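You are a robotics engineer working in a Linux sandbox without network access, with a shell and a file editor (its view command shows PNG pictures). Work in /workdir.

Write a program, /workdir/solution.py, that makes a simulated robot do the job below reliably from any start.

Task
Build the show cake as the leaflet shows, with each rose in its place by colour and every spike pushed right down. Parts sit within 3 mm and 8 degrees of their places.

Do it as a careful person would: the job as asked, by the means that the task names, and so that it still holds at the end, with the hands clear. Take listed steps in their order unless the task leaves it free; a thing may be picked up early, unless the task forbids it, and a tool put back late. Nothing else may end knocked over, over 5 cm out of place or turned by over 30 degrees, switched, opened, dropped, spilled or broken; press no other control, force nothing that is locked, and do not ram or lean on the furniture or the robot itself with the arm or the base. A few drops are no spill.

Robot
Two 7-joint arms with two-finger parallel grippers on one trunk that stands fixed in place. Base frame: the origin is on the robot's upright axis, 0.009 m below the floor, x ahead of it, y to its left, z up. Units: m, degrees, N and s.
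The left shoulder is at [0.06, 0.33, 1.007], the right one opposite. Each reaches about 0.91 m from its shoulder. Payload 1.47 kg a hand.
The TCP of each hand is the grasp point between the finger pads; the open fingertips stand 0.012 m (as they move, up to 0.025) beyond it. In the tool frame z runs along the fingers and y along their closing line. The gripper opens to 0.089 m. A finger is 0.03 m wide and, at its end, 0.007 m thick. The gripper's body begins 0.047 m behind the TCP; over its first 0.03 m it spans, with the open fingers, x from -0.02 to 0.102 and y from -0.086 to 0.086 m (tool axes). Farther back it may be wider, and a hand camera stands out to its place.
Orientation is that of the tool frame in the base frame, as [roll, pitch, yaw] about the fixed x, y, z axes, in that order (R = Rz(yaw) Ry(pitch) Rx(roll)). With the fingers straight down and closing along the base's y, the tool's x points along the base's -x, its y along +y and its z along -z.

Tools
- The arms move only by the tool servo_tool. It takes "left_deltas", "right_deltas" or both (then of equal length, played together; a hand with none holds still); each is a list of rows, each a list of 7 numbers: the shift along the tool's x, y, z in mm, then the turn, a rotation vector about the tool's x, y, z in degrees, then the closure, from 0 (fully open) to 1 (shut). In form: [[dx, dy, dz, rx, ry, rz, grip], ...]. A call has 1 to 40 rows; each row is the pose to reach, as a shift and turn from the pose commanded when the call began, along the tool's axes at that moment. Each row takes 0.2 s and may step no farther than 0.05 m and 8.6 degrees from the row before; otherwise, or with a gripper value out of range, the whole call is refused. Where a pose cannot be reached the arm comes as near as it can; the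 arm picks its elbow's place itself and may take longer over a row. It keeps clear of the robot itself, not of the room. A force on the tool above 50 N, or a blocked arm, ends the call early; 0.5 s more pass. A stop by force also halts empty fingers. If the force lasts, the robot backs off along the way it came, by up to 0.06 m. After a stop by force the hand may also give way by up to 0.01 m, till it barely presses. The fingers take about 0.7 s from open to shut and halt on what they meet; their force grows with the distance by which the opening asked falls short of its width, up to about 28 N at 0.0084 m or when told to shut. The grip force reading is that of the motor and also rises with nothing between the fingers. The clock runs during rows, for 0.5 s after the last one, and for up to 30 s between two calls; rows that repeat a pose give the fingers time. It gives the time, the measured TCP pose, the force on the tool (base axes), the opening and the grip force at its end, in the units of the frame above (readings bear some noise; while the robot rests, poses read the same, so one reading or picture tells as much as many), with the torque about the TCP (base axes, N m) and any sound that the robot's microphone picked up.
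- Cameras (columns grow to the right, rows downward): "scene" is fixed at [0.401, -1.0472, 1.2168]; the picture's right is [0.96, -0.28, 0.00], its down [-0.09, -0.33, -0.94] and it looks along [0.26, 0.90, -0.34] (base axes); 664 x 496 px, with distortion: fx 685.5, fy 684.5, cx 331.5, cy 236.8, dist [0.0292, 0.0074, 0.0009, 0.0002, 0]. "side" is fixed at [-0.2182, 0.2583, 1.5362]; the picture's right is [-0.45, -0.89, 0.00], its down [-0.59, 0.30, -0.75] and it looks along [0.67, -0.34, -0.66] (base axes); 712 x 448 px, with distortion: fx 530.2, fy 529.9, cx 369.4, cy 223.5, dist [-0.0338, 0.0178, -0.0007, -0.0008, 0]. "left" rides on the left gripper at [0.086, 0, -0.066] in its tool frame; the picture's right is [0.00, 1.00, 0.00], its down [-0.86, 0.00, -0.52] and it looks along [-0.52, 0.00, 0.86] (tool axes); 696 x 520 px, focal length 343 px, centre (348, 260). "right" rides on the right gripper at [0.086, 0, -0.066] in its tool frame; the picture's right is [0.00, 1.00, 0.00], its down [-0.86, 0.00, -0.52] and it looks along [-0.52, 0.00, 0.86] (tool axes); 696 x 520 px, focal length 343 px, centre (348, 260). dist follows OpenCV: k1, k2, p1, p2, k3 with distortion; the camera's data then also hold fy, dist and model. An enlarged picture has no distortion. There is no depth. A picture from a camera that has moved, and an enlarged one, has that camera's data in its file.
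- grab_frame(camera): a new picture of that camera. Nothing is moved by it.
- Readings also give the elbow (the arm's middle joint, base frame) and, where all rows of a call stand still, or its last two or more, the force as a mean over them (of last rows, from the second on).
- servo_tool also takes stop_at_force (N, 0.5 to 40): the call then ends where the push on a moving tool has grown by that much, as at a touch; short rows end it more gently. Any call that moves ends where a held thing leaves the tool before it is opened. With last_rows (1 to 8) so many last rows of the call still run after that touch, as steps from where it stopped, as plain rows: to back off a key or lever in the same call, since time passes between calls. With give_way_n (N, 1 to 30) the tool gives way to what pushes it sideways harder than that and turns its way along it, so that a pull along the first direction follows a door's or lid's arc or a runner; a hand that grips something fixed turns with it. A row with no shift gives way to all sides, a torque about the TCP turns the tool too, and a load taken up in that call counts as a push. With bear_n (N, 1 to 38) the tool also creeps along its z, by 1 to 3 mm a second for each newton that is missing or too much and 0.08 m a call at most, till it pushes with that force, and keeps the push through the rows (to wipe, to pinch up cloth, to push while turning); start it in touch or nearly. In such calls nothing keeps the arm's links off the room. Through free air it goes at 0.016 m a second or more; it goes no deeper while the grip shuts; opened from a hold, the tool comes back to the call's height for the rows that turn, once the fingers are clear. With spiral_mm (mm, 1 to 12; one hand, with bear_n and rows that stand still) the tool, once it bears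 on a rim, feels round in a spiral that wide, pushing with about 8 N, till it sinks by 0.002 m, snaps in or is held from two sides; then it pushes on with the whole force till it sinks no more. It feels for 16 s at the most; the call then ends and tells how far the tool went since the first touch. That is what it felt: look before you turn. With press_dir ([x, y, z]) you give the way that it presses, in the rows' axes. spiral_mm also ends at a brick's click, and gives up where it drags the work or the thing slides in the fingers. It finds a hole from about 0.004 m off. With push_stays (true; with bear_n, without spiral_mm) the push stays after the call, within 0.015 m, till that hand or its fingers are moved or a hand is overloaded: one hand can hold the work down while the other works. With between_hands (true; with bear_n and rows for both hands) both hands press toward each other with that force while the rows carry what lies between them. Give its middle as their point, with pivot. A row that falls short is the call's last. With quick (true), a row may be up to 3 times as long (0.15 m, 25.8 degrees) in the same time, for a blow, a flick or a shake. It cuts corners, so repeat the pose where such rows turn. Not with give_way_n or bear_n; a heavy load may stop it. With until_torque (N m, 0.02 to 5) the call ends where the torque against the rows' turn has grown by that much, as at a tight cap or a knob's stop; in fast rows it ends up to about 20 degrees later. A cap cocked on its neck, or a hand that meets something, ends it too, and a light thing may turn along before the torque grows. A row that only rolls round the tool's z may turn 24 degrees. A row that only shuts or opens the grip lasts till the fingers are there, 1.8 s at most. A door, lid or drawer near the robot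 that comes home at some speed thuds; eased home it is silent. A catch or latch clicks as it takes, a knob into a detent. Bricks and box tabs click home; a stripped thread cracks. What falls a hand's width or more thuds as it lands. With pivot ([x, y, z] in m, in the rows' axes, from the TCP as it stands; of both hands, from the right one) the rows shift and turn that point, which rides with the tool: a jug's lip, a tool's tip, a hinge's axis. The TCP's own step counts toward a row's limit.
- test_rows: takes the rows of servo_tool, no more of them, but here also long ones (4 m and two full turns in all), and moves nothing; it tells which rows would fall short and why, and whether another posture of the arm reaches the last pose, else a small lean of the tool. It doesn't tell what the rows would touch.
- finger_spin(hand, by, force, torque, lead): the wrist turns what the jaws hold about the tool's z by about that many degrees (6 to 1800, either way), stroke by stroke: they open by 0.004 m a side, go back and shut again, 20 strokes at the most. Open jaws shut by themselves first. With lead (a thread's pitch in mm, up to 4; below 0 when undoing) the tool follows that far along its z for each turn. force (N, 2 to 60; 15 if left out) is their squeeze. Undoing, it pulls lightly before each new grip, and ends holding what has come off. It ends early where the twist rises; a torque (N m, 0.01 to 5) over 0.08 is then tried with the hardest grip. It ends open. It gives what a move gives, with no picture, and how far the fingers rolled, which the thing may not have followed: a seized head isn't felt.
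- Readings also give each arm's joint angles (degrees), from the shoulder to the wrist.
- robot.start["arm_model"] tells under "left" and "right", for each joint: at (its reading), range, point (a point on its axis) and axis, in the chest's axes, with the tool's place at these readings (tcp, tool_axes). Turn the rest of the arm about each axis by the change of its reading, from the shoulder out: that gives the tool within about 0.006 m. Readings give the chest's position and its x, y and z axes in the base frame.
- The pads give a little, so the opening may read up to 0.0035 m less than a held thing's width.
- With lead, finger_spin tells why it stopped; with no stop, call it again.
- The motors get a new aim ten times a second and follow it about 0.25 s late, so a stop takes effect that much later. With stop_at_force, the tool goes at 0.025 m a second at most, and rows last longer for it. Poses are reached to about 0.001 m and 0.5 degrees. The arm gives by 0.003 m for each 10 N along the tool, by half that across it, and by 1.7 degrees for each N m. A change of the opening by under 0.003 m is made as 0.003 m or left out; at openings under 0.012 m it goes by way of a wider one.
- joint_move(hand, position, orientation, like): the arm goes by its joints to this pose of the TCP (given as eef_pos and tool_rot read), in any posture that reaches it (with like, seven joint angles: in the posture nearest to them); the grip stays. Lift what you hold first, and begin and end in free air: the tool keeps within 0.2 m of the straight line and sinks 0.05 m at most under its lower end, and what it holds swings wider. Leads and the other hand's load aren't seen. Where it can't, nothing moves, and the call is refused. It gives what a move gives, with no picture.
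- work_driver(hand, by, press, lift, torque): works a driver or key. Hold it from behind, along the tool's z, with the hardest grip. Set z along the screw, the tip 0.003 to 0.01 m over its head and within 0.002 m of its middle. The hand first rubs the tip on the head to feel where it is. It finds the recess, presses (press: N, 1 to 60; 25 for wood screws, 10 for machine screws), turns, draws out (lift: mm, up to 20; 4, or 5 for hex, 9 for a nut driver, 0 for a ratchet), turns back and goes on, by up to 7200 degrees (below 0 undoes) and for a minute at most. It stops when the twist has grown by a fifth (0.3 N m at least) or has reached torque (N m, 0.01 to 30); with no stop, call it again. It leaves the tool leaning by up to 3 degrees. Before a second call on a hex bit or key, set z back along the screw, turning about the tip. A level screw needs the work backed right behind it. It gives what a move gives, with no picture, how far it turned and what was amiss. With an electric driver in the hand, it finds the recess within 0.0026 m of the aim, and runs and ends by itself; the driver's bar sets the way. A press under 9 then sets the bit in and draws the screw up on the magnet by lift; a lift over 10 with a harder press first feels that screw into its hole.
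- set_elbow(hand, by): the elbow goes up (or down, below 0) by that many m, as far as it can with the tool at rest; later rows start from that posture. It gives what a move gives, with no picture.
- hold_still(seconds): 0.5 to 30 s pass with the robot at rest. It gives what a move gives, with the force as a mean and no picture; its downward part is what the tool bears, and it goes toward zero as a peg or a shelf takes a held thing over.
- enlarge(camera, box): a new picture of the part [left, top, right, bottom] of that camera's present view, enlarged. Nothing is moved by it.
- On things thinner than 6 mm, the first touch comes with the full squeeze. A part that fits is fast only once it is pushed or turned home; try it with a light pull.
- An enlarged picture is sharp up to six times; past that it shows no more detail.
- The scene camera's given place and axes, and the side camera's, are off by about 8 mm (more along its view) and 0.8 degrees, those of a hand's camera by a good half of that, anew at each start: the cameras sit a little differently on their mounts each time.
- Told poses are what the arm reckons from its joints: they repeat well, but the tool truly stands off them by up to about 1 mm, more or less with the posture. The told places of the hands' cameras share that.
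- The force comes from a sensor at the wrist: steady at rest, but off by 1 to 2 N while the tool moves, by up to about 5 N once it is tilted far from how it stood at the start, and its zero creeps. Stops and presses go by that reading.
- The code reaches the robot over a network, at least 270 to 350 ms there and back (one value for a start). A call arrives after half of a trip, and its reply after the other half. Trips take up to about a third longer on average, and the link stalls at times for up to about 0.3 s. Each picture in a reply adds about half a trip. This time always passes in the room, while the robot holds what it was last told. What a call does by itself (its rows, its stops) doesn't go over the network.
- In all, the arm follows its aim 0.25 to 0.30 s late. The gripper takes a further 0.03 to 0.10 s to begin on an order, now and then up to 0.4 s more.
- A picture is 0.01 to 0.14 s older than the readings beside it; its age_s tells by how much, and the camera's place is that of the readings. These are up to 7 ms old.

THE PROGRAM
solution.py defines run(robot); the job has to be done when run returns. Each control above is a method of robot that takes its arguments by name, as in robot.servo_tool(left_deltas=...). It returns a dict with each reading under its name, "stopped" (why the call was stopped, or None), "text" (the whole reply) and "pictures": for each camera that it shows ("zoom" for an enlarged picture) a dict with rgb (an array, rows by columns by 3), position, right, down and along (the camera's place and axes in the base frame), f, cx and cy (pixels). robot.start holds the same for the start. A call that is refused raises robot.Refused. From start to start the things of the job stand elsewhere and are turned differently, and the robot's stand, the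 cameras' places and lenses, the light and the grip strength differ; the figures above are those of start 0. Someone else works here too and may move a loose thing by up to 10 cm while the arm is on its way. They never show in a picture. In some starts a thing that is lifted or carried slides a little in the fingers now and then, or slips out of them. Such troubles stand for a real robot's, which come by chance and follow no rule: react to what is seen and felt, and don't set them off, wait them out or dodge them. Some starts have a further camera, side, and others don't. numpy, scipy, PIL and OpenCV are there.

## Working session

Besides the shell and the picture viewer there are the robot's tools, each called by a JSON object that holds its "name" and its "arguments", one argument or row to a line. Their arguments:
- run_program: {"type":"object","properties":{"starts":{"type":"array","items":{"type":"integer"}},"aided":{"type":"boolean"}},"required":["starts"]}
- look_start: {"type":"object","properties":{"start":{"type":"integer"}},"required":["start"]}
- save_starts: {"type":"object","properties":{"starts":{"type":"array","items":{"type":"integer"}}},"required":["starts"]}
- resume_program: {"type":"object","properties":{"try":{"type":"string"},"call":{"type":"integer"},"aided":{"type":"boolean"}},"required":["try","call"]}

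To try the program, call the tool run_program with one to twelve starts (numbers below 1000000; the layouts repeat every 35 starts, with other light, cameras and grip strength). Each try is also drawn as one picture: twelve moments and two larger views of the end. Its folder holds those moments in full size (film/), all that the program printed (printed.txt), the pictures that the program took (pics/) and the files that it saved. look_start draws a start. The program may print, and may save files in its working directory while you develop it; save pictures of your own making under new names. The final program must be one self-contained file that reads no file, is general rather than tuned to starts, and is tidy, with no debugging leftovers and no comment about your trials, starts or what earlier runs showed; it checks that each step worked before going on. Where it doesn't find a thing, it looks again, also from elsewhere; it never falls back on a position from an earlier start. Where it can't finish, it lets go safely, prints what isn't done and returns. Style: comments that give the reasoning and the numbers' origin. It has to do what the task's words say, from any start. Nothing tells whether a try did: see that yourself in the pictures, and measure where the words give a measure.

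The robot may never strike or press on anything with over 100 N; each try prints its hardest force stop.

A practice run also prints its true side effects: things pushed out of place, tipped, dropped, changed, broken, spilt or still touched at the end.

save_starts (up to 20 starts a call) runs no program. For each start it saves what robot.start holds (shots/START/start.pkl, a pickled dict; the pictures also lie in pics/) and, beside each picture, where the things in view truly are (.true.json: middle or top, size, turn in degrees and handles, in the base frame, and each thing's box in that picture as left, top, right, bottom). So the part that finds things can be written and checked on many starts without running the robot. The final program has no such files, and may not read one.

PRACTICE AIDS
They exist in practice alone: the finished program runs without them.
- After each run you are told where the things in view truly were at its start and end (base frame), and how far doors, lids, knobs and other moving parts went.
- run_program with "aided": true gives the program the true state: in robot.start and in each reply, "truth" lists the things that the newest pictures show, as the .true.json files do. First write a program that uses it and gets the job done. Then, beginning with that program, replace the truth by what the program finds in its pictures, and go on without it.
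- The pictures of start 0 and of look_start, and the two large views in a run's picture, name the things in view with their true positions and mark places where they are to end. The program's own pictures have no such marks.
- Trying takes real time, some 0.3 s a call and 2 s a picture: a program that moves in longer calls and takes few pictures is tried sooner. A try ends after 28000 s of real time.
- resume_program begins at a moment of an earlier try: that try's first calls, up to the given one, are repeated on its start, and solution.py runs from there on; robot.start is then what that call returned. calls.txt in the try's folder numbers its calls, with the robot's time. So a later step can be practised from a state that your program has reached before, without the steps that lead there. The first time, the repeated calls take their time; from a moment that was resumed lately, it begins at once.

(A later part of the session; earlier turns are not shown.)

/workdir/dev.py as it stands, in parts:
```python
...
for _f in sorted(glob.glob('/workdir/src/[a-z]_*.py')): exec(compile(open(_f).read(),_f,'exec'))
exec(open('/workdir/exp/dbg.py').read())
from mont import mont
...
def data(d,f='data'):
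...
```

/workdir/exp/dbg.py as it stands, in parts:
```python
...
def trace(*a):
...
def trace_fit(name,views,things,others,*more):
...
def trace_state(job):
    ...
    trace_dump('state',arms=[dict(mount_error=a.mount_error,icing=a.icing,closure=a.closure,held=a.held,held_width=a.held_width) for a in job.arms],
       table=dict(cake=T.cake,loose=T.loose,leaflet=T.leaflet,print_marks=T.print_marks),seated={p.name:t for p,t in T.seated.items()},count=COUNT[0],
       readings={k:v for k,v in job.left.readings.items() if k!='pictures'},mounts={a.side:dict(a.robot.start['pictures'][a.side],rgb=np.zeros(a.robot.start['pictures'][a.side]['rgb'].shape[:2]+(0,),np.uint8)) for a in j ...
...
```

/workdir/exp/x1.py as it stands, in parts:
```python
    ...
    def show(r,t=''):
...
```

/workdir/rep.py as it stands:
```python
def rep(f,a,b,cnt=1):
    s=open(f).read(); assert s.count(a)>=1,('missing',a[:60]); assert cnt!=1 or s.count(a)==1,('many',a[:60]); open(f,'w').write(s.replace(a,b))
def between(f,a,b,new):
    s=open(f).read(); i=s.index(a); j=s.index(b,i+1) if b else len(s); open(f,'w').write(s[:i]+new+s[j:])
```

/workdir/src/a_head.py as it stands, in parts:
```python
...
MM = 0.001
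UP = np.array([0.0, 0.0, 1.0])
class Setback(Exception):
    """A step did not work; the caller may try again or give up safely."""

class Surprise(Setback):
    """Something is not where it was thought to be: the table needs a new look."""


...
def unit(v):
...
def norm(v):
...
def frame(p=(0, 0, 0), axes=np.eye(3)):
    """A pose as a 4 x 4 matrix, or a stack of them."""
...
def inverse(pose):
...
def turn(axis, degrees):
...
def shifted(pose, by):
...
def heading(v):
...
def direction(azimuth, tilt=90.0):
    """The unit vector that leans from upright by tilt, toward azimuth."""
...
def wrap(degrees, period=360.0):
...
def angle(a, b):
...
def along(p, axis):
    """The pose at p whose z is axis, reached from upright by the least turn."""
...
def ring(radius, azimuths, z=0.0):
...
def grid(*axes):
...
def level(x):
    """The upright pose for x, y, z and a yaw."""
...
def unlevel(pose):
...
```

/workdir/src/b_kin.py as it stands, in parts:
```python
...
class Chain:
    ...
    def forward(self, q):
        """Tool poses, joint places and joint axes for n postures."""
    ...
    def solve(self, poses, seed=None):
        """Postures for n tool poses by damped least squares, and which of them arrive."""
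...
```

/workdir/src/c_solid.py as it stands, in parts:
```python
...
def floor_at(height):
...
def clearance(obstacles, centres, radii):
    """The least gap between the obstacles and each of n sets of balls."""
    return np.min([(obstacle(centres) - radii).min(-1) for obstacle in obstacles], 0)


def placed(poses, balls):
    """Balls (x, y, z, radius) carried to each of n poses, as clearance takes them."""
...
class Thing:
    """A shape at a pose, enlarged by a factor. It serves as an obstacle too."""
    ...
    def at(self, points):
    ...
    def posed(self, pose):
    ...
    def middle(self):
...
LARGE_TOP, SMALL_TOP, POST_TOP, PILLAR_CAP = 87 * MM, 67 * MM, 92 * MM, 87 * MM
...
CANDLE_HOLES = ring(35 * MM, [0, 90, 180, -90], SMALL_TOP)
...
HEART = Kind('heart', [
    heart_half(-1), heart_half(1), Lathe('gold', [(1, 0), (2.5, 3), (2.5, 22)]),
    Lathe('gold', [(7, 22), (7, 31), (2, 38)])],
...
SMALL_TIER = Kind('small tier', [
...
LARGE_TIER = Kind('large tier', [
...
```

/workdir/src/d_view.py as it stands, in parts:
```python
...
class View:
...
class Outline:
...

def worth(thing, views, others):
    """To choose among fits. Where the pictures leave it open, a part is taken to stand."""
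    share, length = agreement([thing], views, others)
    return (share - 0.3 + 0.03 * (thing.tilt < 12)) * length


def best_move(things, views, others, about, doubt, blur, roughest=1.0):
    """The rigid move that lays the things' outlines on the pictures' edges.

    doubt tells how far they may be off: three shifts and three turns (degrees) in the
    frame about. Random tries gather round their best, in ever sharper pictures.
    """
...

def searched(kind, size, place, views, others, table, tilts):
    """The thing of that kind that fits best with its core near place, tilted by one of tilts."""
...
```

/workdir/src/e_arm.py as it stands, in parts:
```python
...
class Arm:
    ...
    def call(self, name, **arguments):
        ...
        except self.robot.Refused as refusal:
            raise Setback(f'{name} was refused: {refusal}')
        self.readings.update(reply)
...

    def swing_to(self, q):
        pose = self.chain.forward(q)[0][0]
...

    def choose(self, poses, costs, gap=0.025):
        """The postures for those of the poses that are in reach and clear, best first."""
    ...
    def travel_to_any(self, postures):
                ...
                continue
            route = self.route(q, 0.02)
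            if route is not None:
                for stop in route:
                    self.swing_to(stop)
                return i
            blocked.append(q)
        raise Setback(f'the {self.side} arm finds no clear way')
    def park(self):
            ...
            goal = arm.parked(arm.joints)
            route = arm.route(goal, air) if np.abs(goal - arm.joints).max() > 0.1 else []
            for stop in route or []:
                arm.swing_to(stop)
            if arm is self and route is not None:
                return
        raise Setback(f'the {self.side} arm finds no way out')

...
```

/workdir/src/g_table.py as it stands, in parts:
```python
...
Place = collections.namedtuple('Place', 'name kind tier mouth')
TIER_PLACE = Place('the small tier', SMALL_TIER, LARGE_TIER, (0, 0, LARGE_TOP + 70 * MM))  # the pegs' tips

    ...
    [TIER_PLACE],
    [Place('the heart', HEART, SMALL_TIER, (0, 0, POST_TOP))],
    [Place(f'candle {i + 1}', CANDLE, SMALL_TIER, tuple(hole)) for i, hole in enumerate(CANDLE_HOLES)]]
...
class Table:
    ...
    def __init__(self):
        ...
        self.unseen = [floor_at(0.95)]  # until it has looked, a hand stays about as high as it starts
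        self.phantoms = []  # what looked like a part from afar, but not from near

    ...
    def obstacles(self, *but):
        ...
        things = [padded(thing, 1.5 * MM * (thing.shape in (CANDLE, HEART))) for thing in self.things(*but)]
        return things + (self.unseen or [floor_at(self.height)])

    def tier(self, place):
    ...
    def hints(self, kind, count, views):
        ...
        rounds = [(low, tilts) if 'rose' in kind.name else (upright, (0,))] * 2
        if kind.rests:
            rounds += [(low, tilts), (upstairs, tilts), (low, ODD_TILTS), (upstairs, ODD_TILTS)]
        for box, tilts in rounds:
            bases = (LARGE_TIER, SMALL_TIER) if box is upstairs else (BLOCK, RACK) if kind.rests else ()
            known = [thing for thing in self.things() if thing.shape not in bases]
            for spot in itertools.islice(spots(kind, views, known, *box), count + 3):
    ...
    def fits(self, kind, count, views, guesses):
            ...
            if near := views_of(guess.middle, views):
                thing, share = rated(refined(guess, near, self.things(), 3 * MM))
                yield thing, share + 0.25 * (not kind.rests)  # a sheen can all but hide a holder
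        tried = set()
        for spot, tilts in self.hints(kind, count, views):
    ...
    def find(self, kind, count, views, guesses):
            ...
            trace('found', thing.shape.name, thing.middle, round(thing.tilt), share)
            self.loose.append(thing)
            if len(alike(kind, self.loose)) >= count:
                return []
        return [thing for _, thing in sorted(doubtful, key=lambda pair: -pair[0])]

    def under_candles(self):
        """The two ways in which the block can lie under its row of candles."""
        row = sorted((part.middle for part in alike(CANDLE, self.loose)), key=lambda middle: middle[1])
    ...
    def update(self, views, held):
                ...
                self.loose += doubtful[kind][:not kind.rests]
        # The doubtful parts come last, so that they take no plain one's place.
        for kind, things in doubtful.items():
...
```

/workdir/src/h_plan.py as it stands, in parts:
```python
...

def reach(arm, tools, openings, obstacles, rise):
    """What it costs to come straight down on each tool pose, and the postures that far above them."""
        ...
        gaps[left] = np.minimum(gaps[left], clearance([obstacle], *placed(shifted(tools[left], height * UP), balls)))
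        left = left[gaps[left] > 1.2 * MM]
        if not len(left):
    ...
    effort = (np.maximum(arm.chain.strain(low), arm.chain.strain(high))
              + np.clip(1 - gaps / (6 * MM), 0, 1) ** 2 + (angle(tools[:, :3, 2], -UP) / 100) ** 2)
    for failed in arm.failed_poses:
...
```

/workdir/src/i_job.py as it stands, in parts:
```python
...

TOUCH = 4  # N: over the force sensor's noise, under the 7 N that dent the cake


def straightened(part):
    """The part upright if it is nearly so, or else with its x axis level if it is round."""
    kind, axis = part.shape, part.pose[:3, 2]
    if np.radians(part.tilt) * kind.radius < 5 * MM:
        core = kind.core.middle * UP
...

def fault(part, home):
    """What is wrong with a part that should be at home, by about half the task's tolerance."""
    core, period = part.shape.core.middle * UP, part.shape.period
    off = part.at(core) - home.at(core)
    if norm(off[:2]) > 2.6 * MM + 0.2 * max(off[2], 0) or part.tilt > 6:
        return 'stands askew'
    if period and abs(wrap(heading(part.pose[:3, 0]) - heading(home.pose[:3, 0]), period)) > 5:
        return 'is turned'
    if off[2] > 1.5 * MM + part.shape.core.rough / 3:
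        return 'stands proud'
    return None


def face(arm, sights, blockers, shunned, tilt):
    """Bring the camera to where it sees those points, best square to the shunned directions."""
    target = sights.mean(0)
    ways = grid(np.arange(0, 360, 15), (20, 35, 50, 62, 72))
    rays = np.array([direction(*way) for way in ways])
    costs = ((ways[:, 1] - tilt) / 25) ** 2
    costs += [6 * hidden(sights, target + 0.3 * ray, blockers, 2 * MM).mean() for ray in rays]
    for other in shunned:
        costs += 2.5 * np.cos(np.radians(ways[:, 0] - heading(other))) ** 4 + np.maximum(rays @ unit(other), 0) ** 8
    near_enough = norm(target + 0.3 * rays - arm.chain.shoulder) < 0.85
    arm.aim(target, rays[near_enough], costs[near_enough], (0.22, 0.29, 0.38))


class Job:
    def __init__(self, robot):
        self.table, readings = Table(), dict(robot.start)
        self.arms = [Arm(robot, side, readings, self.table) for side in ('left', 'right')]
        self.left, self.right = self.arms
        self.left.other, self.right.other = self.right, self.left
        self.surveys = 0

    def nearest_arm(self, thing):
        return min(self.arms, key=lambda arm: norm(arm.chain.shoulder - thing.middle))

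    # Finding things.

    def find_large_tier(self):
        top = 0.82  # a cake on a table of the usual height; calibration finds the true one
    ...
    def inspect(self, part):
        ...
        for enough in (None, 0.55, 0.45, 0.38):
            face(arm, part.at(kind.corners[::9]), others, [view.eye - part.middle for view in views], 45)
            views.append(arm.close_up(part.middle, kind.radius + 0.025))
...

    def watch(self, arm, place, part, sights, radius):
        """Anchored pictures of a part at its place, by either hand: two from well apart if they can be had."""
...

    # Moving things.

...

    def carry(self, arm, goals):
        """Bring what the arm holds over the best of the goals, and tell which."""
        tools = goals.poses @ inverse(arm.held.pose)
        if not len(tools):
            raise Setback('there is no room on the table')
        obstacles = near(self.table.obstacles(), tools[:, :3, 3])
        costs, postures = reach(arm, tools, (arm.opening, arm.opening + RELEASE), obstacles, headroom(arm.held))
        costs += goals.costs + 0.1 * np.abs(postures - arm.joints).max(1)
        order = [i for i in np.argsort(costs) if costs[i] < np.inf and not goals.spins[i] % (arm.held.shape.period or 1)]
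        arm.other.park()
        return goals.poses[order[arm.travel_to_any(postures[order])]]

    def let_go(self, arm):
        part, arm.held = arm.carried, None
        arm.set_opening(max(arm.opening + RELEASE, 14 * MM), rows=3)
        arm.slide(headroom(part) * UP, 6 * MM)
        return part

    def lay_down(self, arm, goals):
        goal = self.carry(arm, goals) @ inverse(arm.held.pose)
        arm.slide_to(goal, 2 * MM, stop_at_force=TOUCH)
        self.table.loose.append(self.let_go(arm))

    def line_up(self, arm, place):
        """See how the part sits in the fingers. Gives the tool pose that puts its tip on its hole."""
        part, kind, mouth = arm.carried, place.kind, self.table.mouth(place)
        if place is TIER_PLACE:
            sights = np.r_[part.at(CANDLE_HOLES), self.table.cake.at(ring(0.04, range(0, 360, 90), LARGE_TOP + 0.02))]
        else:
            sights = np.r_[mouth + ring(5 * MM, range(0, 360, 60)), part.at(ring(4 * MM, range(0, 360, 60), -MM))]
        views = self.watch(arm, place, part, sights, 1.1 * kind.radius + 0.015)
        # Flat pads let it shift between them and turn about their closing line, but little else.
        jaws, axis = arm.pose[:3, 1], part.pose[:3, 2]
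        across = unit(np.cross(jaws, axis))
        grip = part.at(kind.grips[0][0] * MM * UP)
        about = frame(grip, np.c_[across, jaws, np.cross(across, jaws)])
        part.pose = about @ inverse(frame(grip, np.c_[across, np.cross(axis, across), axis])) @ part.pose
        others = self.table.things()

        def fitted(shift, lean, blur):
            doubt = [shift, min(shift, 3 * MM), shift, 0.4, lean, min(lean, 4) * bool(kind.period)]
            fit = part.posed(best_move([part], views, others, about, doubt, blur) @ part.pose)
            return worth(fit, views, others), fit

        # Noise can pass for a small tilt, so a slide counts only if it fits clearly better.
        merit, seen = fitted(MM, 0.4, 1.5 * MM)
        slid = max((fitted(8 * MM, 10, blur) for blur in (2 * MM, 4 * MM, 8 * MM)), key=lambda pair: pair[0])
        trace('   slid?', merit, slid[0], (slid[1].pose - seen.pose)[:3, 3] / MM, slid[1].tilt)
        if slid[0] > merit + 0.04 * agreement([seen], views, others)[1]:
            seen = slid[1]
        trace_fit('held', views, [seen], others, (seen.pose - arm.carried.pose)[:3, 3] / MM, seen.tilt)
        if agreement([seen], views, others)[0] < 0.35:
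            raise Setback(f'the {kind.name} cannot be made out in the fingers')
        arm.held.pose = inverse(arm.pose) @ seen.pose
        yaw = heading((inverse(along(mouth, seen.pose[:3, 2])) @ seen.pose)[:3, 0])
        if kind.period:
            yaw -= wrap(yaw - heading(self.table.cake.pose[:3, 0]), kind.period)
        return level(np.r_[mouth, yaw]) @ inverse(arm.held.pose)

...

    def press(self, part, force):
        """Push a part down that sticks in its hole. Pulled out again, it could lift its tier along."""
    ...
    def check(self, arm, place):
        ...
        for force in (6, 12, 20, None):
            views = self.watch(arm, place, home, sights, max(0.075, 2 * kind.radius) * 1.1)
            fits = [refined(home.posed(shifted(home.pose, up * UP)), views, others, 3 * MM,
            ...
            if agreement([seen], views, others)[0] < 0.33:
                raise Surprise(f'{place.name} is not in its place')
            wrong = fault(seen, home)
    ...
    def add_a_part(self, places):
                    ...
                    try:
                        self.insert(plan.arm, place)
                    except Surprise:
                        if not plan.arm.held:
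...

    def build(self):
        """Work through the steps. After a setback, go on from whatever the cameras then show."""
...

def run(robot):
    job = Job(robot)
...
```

View /workdir/v/a.jpg

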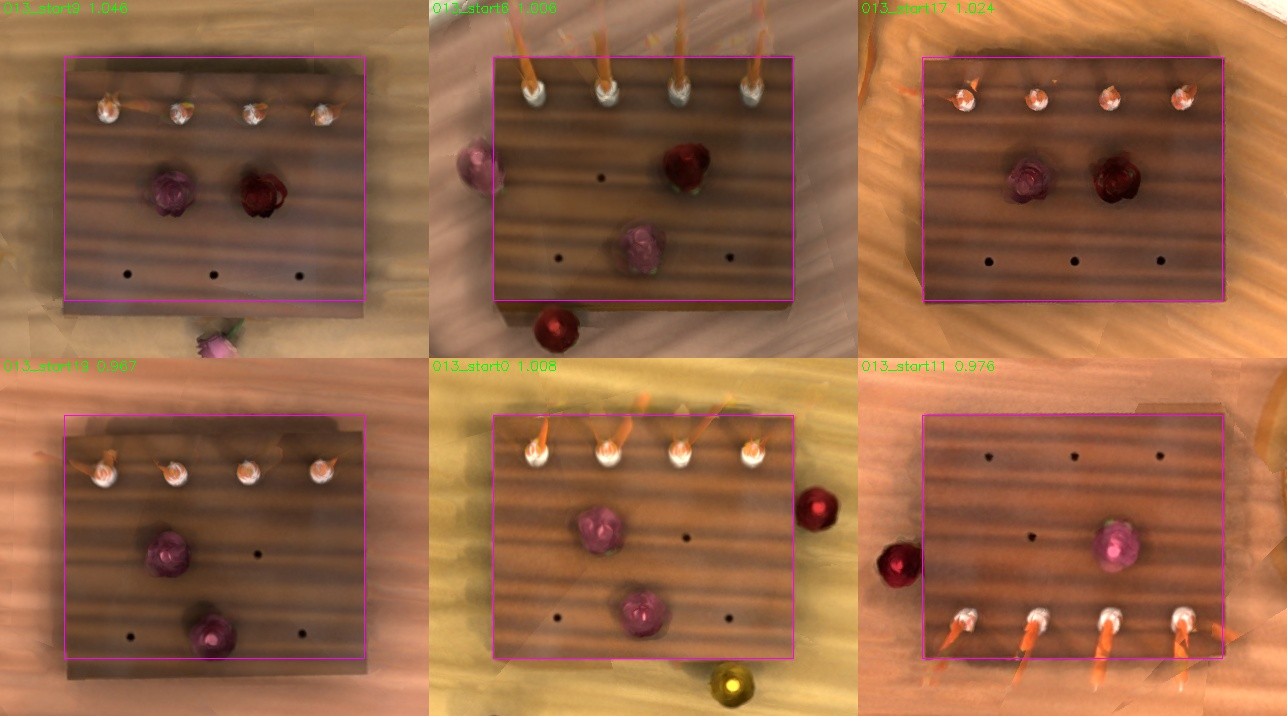

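```bash
cd /workdir && cat > e1.py <<'E'
from rep import *
# solids
rep('src/c_solid.py',"for obstacle in obstacles], 0)\n","for obstacle in obstacles], 0, initial=1)\n")
# search: no tip inside another thing
between('src/d_view.py','def searched(',None,'''def scanned(thing, moves, views, others, blur):
    """How well the best of the moves makes the thing fit, and the thing so moved."""
    outlines = [Outline(view, [thing], others) for view in views]
    scores = sum(outline.support(moves, blur) - 0.3 * outline.length for outline in outlines)
    return scores.max(), thing.posed(moves[np.argmax(scores)] @ thing.pose)


def best_first(pairs):
    return [thing for _, thing in sorted(pairs, key=lambda pair: -pair[0])]


def searched(kind, size, place, views, others, table, tilts):
    """The thing of that kind that fits best with its core near place, tilted by one of tilts."""
    core, step = kind.core, max(np.degrees(2 * kind.blur / kind.radius), 12)
    reach = core.half * [1, 1, bool(kind.rests)] + kind.blur
    shifts = grid(*[np.arange(-(r // kind.blur), r // kind.blur + 1) for r in reach - 1e-6]) * kind.blur
    others = [thing for thing in others if thing(place[None])[0] < 0.15]
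    bests = []
    for tilt in tilts:
        trials = []
        count = int(360 * np.sin(np.radians(tilt)) / step) + 1
        lies_flat = tilt in kind.rests[1:] or not kind.period
        spins = [0] if lies_flat else np.arange(0, kind.period, 45 if tilt else step)
        for azimuth, spin in itertools.product(np.arange(count) * 360 / count, spins):
            pose = frame(place) @ turn('z', azimuth) @ turn('x', tilt) @ turn('z', spin)
            thing = Thing(kind, pose @ frame(-size * core.middle * UP), size)
            if not kind.rests:
                thing.pose[2, 3] = table
            moves = frame(size * shifts @ pose[:3, :3].T)
            moves[:, 2, 3] = np.maximum(moves[:, 2, 3], table - thing.foot)
            if tilt:  # only an upright part can have its tip in a hole
                tips = (moves @ thing.pose)[:, None, :3, 3]
                moves[:, 2, 3] -= np.minimum(clearance(others, tips, 0), 0)
            trials.append(scanned(thing, moves, views, others, kind.blur))
        bests.append(max(trials, key=lambda trial: trial[0]))
    return max((refined(thing, views, others, kind.blur) for thing in best_first(bests)[:3]),
               key=lambda thing: worth(thing, views, others))

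''')
between('src/d_view.py','def worth(','def best_move','''def worth(thing, views, others):
    """To choose among fits. Where the pictures leave it open, a part is taken to stand."""
    share, length = agreement([thing], views, others)
    if thing.tilt < 12:
        share += 0.03
    elif clearance(others, thing.pose[None, :3, 3], 0) < -3 * MM:  # no hole takes it that slanted
        share -= 0.25
    return (share - 0.3) * length


''')
# table
rep('src/g_table.py',"""                thing, share = rated(refined(guess, near, self.things(), 3 * MM))
                yield thing, share + 0.25 * (not kind.rests)  # a sheen can all but hide a holder
""","""                if kind.rests:
                    yield rated(refined(guess, near, self.things(), 3 * MM))
                else:  # a holder is as dark as its shadow, and a sheen can all but hide it
                    yield guess, rated(guess)[1] + 0.25
""")
rep('src/g_table.py',"return [thing for _, thing in sorted(doubtful, key=lambda pair: -pair[0])]","return best_first(doubtful)")
rep('src/g_table.py',"        return things + (self.unseen or [floor_at(self.height)])\n",
"""        # The fingertips may graze the table, or they would not get round a lying candle.
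        floor = self.unseen or [floor_at(min([self.height] + [thing.foot for thing in but]) - MM)]
        return things + floor
""")
rep('src/g_table.py',"        self.phantoms = []","        self.borne = np.zeros((0, 3))  # where things have stood, so that there is table\n        self.phantoms = []")
rep('src/g_table.py','''                    self.loose.append(thing)

    def free_spots(self, part, near):
        """A few bare spots of the table, among the things on it so that they are off its edge."""
        corners = np.concatenate([thing.at(thing.shape.corners) for thing in [self.cake, *self.loose]])
        sides = ConvexHull(corners[:, :2]).equations
''','''                    self.loose.append(thing)

    def free_spots(self, part, near):
        """A few bare spots of the table, well off its edge."""
        sides = ConvexHull(self.borne[:, :2]).equations
''')
rep('src/g_table.py',"        # The doubtful parts come last","        for thing in (self.cake, *self.loose):\n            self.borne = np.r_[self.borne, thing.at(thing.shape.corners)]\n        # The doubtful parts come last")
rep('src/g_table.py',"TIER_PLACE = ","HEART_PLACE = Place('the heart', HEART, SMALL_TIER, (0, 0, POST_TOP))\nTIER_PLACE = ")
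rep('src/g_table.py',"    [Place('the heart', HEART, SMALL_TIER, (0, 0, POST_TOP))],","    [HEART_PLACE],")
rep('exp/dbg.py',"print_marks=T.print_marks)","print_marks=T.print_marks,borne=T.borne)")
# arm
between('src/e_arm.py','    def swing_to(','    def choose(','''    def swing_to(self, q, splits=2):
        pose = self.chain.forward(q)[0][0]
        angles = Rotation.from_matrix(pose[:3, :3]).as_euler('xyz', degrees=True)
        try:
            reply = self.call('joint_move', hand=self.side, position=pose[:3, 3].tolist(),
                              orientation=angles.tolist(), like=np.degrees(q).tolist())
        except Refusal:
            if not splits:
                raise
            # The robot refuses a wide arc, but takes the same way in halves.
            self.swing_to((self.joints + q) / 2, splits - 1)
            return self.swing_to(q, splits - 1)
        if reply['stopped']:
            raise Surprise(f'the {self.side} arm was stopped: {reply["stopped"]}')

    def travel_to(self, q, air=0.02):
        """Go to a posture if there is a clear way, and tell whether there was."""
        route = self.route(q, air)
        try:
            for stop in route or []:
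                self.swing_to(stop)
        except Refusal as refusal:
            trace('refused', refusal)
            return False
        return route is not None

''')
rep('src/e_arm.py','''            route = self.route(q, 0.02)
            if route is not None:
                for stop in route:
                    self.swing_to(stop)
                return i
''','''            if self.travel_to(q):
                return i
''')
rep('src/e_arm.py','''            route = arm.route(goal, air) if np.abs(goal - arm.joints).max() > 0.1 else []
            for stop in route or []:
                arm.swing_to(stop)
            if arm is self and route is not None:
                return
''','''            if (np.abs(goal - arm.joints).max() < 0.1 or arm.travel_to(goal, air)) and arm is self:
                return
''')
rep('src/e_arm.py',"raise Setback(f'{name} was refused","raise Refusal(f'{name} was refused")
rep('src/a_head.py',"class Surprise(",'class Refusal(Setback):\n    """The robot did not take a call, and nothing moved."""\n\n\nclass Surprise(')
# plan
rep('src/h_plan.py',"def reach(arm, tools, openings, obstacles, rise):","def reach(arm, tools, openings, obstacles, rise, least=1.2 * MM):")
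rep('src/h_plan.py',"gaps[left] > 1.2 * MM","gaps[left] > least")
rep('src/h_plan.py',"np.clip(1 - gaps / (6 * MM), 0, 1) ** 2 +","np.maximum(1 - gaps / (6 * MM), 0) ** 2 + 3 * (gaps < 0.5 * MM)\n              +")
E
python3 e1.py && cat > t4.py <<'E'
from dev import *
# refit all saved inspections of roses
for f in sorted(glob.glob('runs/013*/d*_inspect.pkl')):
    d,b=os.path.split(f);D=data(d,b[:-4]);t=D['things'][0]
    if 'rose' not in t.shape.name: continue
    k=t.shape;cake=[o for o in D['others'] if o.shape is LARGE_TIER][0]
    s=searched(k,t.size,t.at(k.core.middle*UP),D['views'],D['others'],cake.pose[2,3],k.rests)
    print(d[9:],b[1:4],k.name[0],'z%d %d>%d'%((t.middle[2]-cake.pose[2,3])/MM,t.tilt,s.tilt),'%d/%d'%(worth(t,D['views'],D['others']),worth(s,D['views'],D['others'])),end=' | ')
E
timeout 500 python3 t4.py
```

```text
start0 075 r z20 1>1 116/116 | start0 105 y z20 0>0 101/101 | start0 134 p z34 11>61 85/66 | start0 160 r z20 1>1 82/82 | start0 187 p z33 1>1 81/81 | start11 076 y z18 4>4 120/120 | start11 104 r z19 2>2 93/93 | start11 131 p z32 8>3 76/76 | start11 161 p z8 58>58 104/104 | start11 193 r z20 138>138 159/159 | start11 217 r z11 58>58 127/127 | start17 077 r z38 56>6 39/89 | start17 112 p z38 61>2 24/76 | start17 145 y z10 61>61 92/92 | start17 174 p z7 22>90 56/137 | start17 177 p z15 89>90 203/202 | start17 212 r z10 59>59 154/154 | start17 245 p z10 60>60 123/123 | start19 075 p z30 4>4 73/73 | start19 102 p z32 11>8 72/71 | start19 133 r z9 60>60 114/114 | start19 162 y z13 88>88 119/120 | start19 189 r z13 87>87 121/121 | start6 076 y z20 4>4 130/130 | start6 103 r z21 2>3 83/83 | start6 129 p z31 5>5 90/90 | start6 163 r z33 3>3 81/80 | start6 189 p z36 37>5 22/73 | start9 075 y z10 59>59 121/121 | start9 102 p z35 3>4 83/81 | start9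 128 r z34 2>2 90/90 | start9 158 p z11 60>61 114/113 | start9 206 p z11 61>61 91/90 | start9 235 r z21 178>178 117/117 | 
```

```bash
cd /workdir && cat > e1.py <<'E'
from rep import *
rep('src/d_view.py',"best_first(bests)[:3]","best_first(bests)[:5]")
rep('src/d_view.py',"    if thing.tilt < 12:","    if thing.tilt < 19:")
f='src/i_job.py'
rep(f,"* kind.radius < 5 * MM:","* kind.radius < 5 * MM + 2 * kind.core.rough:")
between(f,'def fault(','class Job:','''def fault(part, home):
    """What is wrong with a part that should be at home.

    A part near its place can only be that low with its spike in the hole, and then the hole
    holds it within the task's 3 mm and 8 degrees. So the height is judged most strictly.
    """
    core, period = part.shape.core.middle * UP, part.shape.period
    off = part.at(core) - home.at(core)
    if norm(off[:2]) > 4 * MM + 0.2 * max(off[2], 0) or part.tilt > 8:
        return 'stands askew'
    if period and abs(wrap(heading(part.pose[:3, 0]) - heading(home.pose[:3, 0]), period)) > 6:
        return 'is turned'
    if off[2] > 1.5 * MM + part.shape.core.rough / 3:
        return 'stands proud'
    return None


def in_fingers(part, jaws, views, others):
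    """A held part as the pictures show it.

    Flat pads let it shift between them and turn about their closing line, jaws, but little else.
    """
    kind, axis = part.shape, part.pose[:3, 2]
    across, grip = unit(np.cross(jaws, axis)), part.at(kind.grips[0][0] * MM * UP)
    about = frame(grip, np.c_[across, jaws, np.cross(across, jaws)])
    in_pads = inverse(frame(grip, np.c_[across, np.cross(axis, across), axis])) @ part.pose

    def fitted(start, shift, lean, blur):
        doubt = [shift, min(shift, 2 * MM), shift, 0.4, lean, min(lean, 4) * bool(kind.period)]
        fit = start.posed(best_move([start], views, others, about, doubt, blur) @ start.pose)
        return worth(fit, views, others), fit

    part = part.posed(about @ in_pads)
    shifts = frame(grid(range(-20, 21, 4), [0], range(-20, 21, 4)) @ about[:3, :3].T * MM)
    starts = best_first(scanned(part.posed(about @ pivot @ in_pads), shifts, views, others, 3 * MM)
                        for pivot in turn('y', np.arange(-96, 97, 8)))
    merit, seen = fitted(part, MM, 0.4, 1.5 * MM)
    slid = [fitted(start, 8 * MM, 10, 3 * MM) for start in (part, *starts[:2])]
    trace('   slid?', merit, *[(m, fit.tilt) for m, fit in slid])
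    # Noise can pass for a small tilt, so a slide counts only if it fits clearly better.
    return best_first([(merit + 0.04 * agreement([seen], views, others)[1], seen), *slid])[0]


def near_home(home, views, others):
    """A part that was let go at its place, as the pictures show it: at any depth, or fallen over."""
    kind = home.shape
    fits = [refined(home.posed(shifted(home.pose, up * UP)), views, others, 3 * MM,
                    lean=3 if kind.radius > 0.03 else 0.5) for up in np.arange(0, kind.spike, 7 * MM)]
    fits = [max(fits, key=lambda fit: agreement([fit], views, others)[0])]
    if kind.rests[1:]:
        core, mouth = home.at(np.outer([kind.core.middle[2], kind.spike], UP))
        fits.append(searched(kind, home.size, core, views, others, mouth[2], kind.rests[1:]))
    return max(fits, key=lambda fit: worth(fit, views, others))


def face(arm, sights, blockers, tilt, covered, useless=()):
    """Bring the camera to where it sees those points: square to the covered views, off the useless ones."""
    target = sights.mean(0)
    ways = grid(np.arange(0, 360, 15), (20, 35, 50, 62, 72))
    rays = np.array([direction(*way) for way in ways])
    costs = ((ways[:, 1] - tilt) / 25) ** 2
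    costs += [6 * hidden(sights, target + 0.3 * ray, blockers, 2 * MM).mean() for ray in rays]
    for view in covered:
        costs += 2.5 * np.cos(np.radians(ways[:, 0] - heading(view.eye - target))) ** 4
    for view in (*covered, *useless):
        costs += 3 * np.maximum(rays @ unit(view.eye - target), 0) ** 12
    near_enough = norm(target + 0.3 * rays - arm.chain.shoulder) < 0.85
    arm.aim(target, rays[near_enough], costs[near_enough], (0.22, 0.29, 0.38))


''')
rep(f,"others, [view.eye - part.middle for view in views], 45)","others, 45, views)")
between(f,'    def watch(','    # Moving things.','''    def watch(self, arm, place, part, sights, radius, fit, sides=2):
        """Measure a part at its place with either hand's camera, by fit(pictures).

        It looks on till pictures from that many sides show both the sights and the part plainly.
        """
        views, plain, tried, lost = [], [], [], 0
        seen, others = part, self.table.things()
        blockers, middle = [part, arm.hand(), *others], (part.middle + sights.mean(0)) / 2

        def helps(view):
            apart = [abs(wrap(heading(view.eye - middle) - heading(other.eye - middle), 180)) for other in plain]
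            return min(apart, default=90) > 70 / sides and hidden(sights, view.eye, blockers + view.hands).mean() < 0.4

        for eyes, move in [(arm, False), (arm.other, False)] + [(arm.other, True)] * (sides + 2):
            if move:
                try:
                    face(eyes, sights, blockers, 50, plain, tried)
                except Surprise:
                    raise
                except Setback:
                    break
            else:
                outlook = eyes.outlook()
                if not (outlook.shows(middle, 40) and norm(outlook.eye - middle) < 0.42 and (eyes.held or helps(outlook))):
                    continue
            tried.append(eyes.close_up(middle, radius))
            if not self.anchored(tried[-1], place, part):
                trace_fit('lost', tried[-1:], [self.table.tier(place), part], others)
                lost += move
                if lost == 2 and not views:
                    break
                continue
            views.append(tried[-1])
            seen, plain = fit(views) if len(views) > 1 else part, []
            for view in views:
                if helps(view) and (seen is part or agreement([seen], [view], others)[0] > 0.5):
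                    plain.append(view)
            if len(plain) >= sides:
                break
        if not views:
            raise Surprise('the cake is not where it was seen')
        seen = fit(views) if seen is part else seen
        trace_fit('held' if arm.held else 'check', views, [seen], others, (seen.pose - part.pose)[:3, 3] / MM if arm.held else (seen.middle - part.middle) / MM, seen.tilt, unlevel(inverse(part.pose) @ seen.pose)[3])
        return seen if agreement([seen], plain or views, others)[0] > 0.35 else None

''')
between(f,'    def carry(','    def let_go(','''    def carry(self, arm, goals):
        """Bring what the arm holds over the best of the goals, and tell which."""
        tools, rise = goals.poses @ inverse(arm.held.pose), headroom(arm.held)
        if not len(tools):
            raise Setback('there is no room on the table')
        obstacles = near(self.table.obstacles(), tools[:, :3, 3])
        # The part never sits just as planned, so the fingers may have to do with less room.
        costs, postures = reach(arm, tools, (arm.opening, arm.opening + RELEASE), obstacles, rise, -MM)
        costs += goals.costs + 0.1 * np.abs(postures - arm.joints).max(1)
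        order = [i for i in np.argsort(costs) if costs[i] < np.inf and not goals.spins[i] % (arm.held.shape.period or 1)]

        def roomy(i):
            """The posture over a goal, a little aside if the load would pass close by something."""
            poses = shifted(tools[i], np.r_[[rise * UP], ring(0.018, range(0, 360, 30), rise)])
            gaps = np.min([clearance(obstacles, *placed(shifted(poses, height * UP), arm.balls()))
                           for height in (0, 0.02, 0.04, 0.06)], 0)
            return arm.chain.solve(poses[0 if gaps[0] > 8 * MM else np.argmax(gaps)], postures[i])[0][0]

        arm.other.park()
        return goals.poses[order[arm.travel_to_any(map(roomy, order))]]

''')
between(f,'    def lay_down(','    def press(','''    def lay_down(self, arm, goals):
        tool = self.carry(arm, goals) @ inverse(arm.held.pose)
        for height, step in ((0.02, 4 * MM), (0, 2 * MM)):
            arm.slide_to(shifted(tool, height * UP), step, stop_at_force=TOUCH)
        self.table.loose.append(self.let_go(arm))

    def line_up(self, arm, place, sides):
        """See how the part sits in the fingers. Gives the tool pose that puts its tip on its hole."""
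        part, kind, mouth = arm.carried, place.kind, self.table.mouth(place)
        if place is TIER_PLACE:
            sights = np.r_[part.at(CANDLE_HOLES), self.table.cake.at(ring(0.04, range(0, 360, 90), LARGE_TOP + 0.02))]
        else:
            sights = np.r_[mouth + ring(5 * MM, range(0, 360, 60)), part.at(ring(4 * MM, range(0, 360, 60), -MM))]
        seen = self.watch(arm, place, part, sights, 1.1 * kind.radius + 0.015,
                          lambda views: in_fingers(part, arm.pose[:3, 1], views, self.table.things()), sides)
        if not seen:
            raise Setback(f'the {kind.name} cannot be made out in the fingers')
        arm.held.pose = inverse(arm.pose) @ seen.pose
        yaw = heading((inverse(along(mouth, seen.pose[:3, 2])) @ seen.pose)[:3, 0])
        if kind.period:
            yaw -= wrap(yaw - heading(self.table.cake.pose[:3, 0]), kind.period)
        return level(np.r_[mouth, yaw]) @ inverse(arm.held.pose)

    def push_in(self, arm, tool, full):
        """Go down from the tool pose by full, or till something resists. Gives the depth."""
        # The joints have some slack: two short steps take it up in the way of the push.
        for height in (5 * MM, 2.5 * MM):
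            arm.slide_to(shifted(tool, height * UP), 2 * MM, stop_at_force=TOUCH)
        for push in (TOUCH, 2 * TOUCH):  # firmer only once the spike is surely in its hole
            arm.slide_to(shifted(tool, -full * UP), MM, stop_at_force=push)
            depth = tool[2, 3] - arm.pose[2, 3]
            if not ENGAGED < depth < full - STUCK:
                break
        trace('   depth', depth / MM, 'of', full / MM, (arm.pose - tool)[:2, 3] / MM, arm.read('ft_force'))
        return depth

    def insert(self, arm, place):
        """Push the held part's spike down its hole and let go. Gives the arm that is then over it."""
        home, tool, misses = self.table.home(place), None, 0
        spike = home.size * place.kind.spike
        for _ in range(6):
            if tool is None:
                goal = self.carry(arm, seat_goals(home))
                waiting, short = arm.pose, goal[2, 3] - home.pose[2, 3]
                tool = shifted(goal, (spike - short) * UP) @ inverse(arm.held.pose)
                full = spike - short if short > MM else spike + MM
            try:
                arm.slide_to(shifted(tool, HOVER * UP), 4 * MM, stop_at_force=TOUCH)
                before, tool = tool, self.line_up(arm, place, 3 if misses else 2)
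                if norm((tool - before)[:3, 3]) > 5 * MM or angle(tool[:3, 2], before[:3, 2]) > 8:
                    tool = None  # it sits much otherwise than planned: the fingers' room needs a new check
                    continue
                # A hole takes the tip from 1.5 mm off, so a ring of tries covers over twice that.
                for offset in [np.zeros(3), *ring(2.2 * MM, range(0, 360, 60))][:7 if misses else 1]:
                    depth = self.push_in(arm, shifted(tool, offset), full)
                    if depth > ENGAGED:
                        part = self.let_go(arm)
                        return self.press(part, 6) if depth < full - STUCK and place is not TIER_PLACE else arm
                    arm.slide(4 * MM * UP)
                misses += 1
            finally:
                if arm.held:
                    arm.slide_to(waiting, 4 * MM, stop_at_force=TOUCH)
        raise Setback(f'{place.name} does not go in')

''')
rep(f,"that dent the cake\n","that dent the cake\nENGAGED = 6 * MM  # this deep in its hole, a part stands by itself\nSTUCK = 2.5 * MM  # a push that ends this much short has not got home; the arm gives by less\n")
between(f,"            views = self.watch(arm, place, home, sights","                raise Surprise(f'{place.name} is not in","""            seen = self.watch(arm, place, home, sights, max(0.075, 2 * kind.radius) * 1.1,
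                              lambda views: near_home(home, views, others))
            if not seen:
""")
rep(f,"""                        self.insert(plan.arm, place)
                    except""","""                        arm = self.insert(plan.arm, place)
                    except""")
rep(f,"""                        self.insert(plan.arm, place)
                    return self.check(plan.arm, place)""","""                        arm = self.insert(plan.arm, place)
                    return self.check(arm, place)""")
between(f,'    def build(','def run(','''    def open_places(self):
        """Those of the first step that is not complete."""
        steps = [[place for place in step if place not in self.table.seated] for step in STEPS]
        return next(filter(None, steps), [])

    def build(self):
        """Work through the steps. After a setback, go on from whatever the cameras then show."""
        stale, failures, most = not self.table.loose, 0, 0
        while self.open_places() and failures <= 10:
            trace_state(self)
            try:
                self.empty_hands()
                if not self.table.cake:
                    self.get_bearings()
                if stale:
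                    self.survey()
                    stale = False
                self.add_a_part(self.open_places())
                if not self.open_places():
                    # The fingers pass close by the heart with two of the candles, and it turns easily.
                    self.check(self.nearest_arm(self.table.seated.pop(HEART_PLACE)), HEART_PLACE)
            except Setback as setback:
                print(f'Setback: {setback}.')
                trace('SETBACK', setback)
                stale |= isinstance(setback, Surprise)
            failures = 0 if len(self.table.seated) > most else failures + 1
            most = max(most, len(self.table.seated))


''')
E
python3 e1.py && cat > t4.py <<'E'
from dev import *
def trace(*a):pass
for f in sorted(glob.glob('runs/013*/d*_check.pkl')):
    d,b=os.path.split(f);D=data(d,b[:-4]);t=D['things'][0];k=t.shape
    if 'rose' not in k.name and np.random.rand()>.15: continue
    T=Table();T.cake=[o for o in D['others'] if o.shape is LARGE_TIER][0]
    T.seated[TIER_PLACE]=([o for o in D['others'] if o.shape is SMALL_TIER]+[0])[0]
    home=min((T.home(p) for p in PLACES if p.kind is k),key=lambda h:norm(h.middle-t.middle))
    t0=time.time();s=near_home(home,D['views'],D['others'])
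    print(d[9:],b[1:4],k.name[:3],fault(s,home),'%.0f %.1fs'%(s.tilt,time.time()-t0),end=' | ')
E
timeout 550 python3 t4.py
```

```text
start0 099 red None 0 0.5s | start0 129 yel None 0 0.5s | start0 155 pin None 0 0.5s | start0 182 red None 0 0.6s | start0 208 pin None 0 0.5s | start0 265 pil None 0 0.4s | start0 449 can stands proud 1 0.3s | start0 580 can None 0 0.4s | start0 621 can stands proud 1 0.4s | start11 099 yel None 0 0.4s | start11 126 red None 0 0.5s | start11 153 pin None 0 0.5s | start11 184 pin None 0 0.5s | start11 241 red None 0 0.5s | start11 426 hea None 0 0.3s | start17 098 red stands askew 61 0.5s | start17 107 red stands askew 63 0.5s | start17 168 yel None 0 0.5s | start17 204 pin None 0 0.5s | start17 237 red None 0 0.5s | start17 272 pin None 0 0.5s | start17 355 pil None 1 0.4s | start17 763 can stands proud 1 0.2s | start19 097 pin None 0 0.5s | start19 124 pin None 0 0.5s | start19 156 red None 0 0.5s | start19 184 yel None 0 0.5s | start19 211 red None 0 0.5s | start19 369 sma None 0 0.2s | start19 462 can None 1 0.3s | start19 577 can None 1 0.3s | start6 098 yel None 0 0.5s | start6 124 red None 0 0.5s | start6 158 pin None 0 0.5s | start6 184 red None 0 0.5s | start6 222 pin None 0 0.5s | start6 401 hea None 2 0.3s | start6 433 can stands proud 3 0.3s | start6 498 can None 1 0.4s | start9 097 yel None 0 0.5s | start9 123 pin None 0 0.5s | start9 150 red None 0 0.5s | start9 229 pin None 0 0.5s | 
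```

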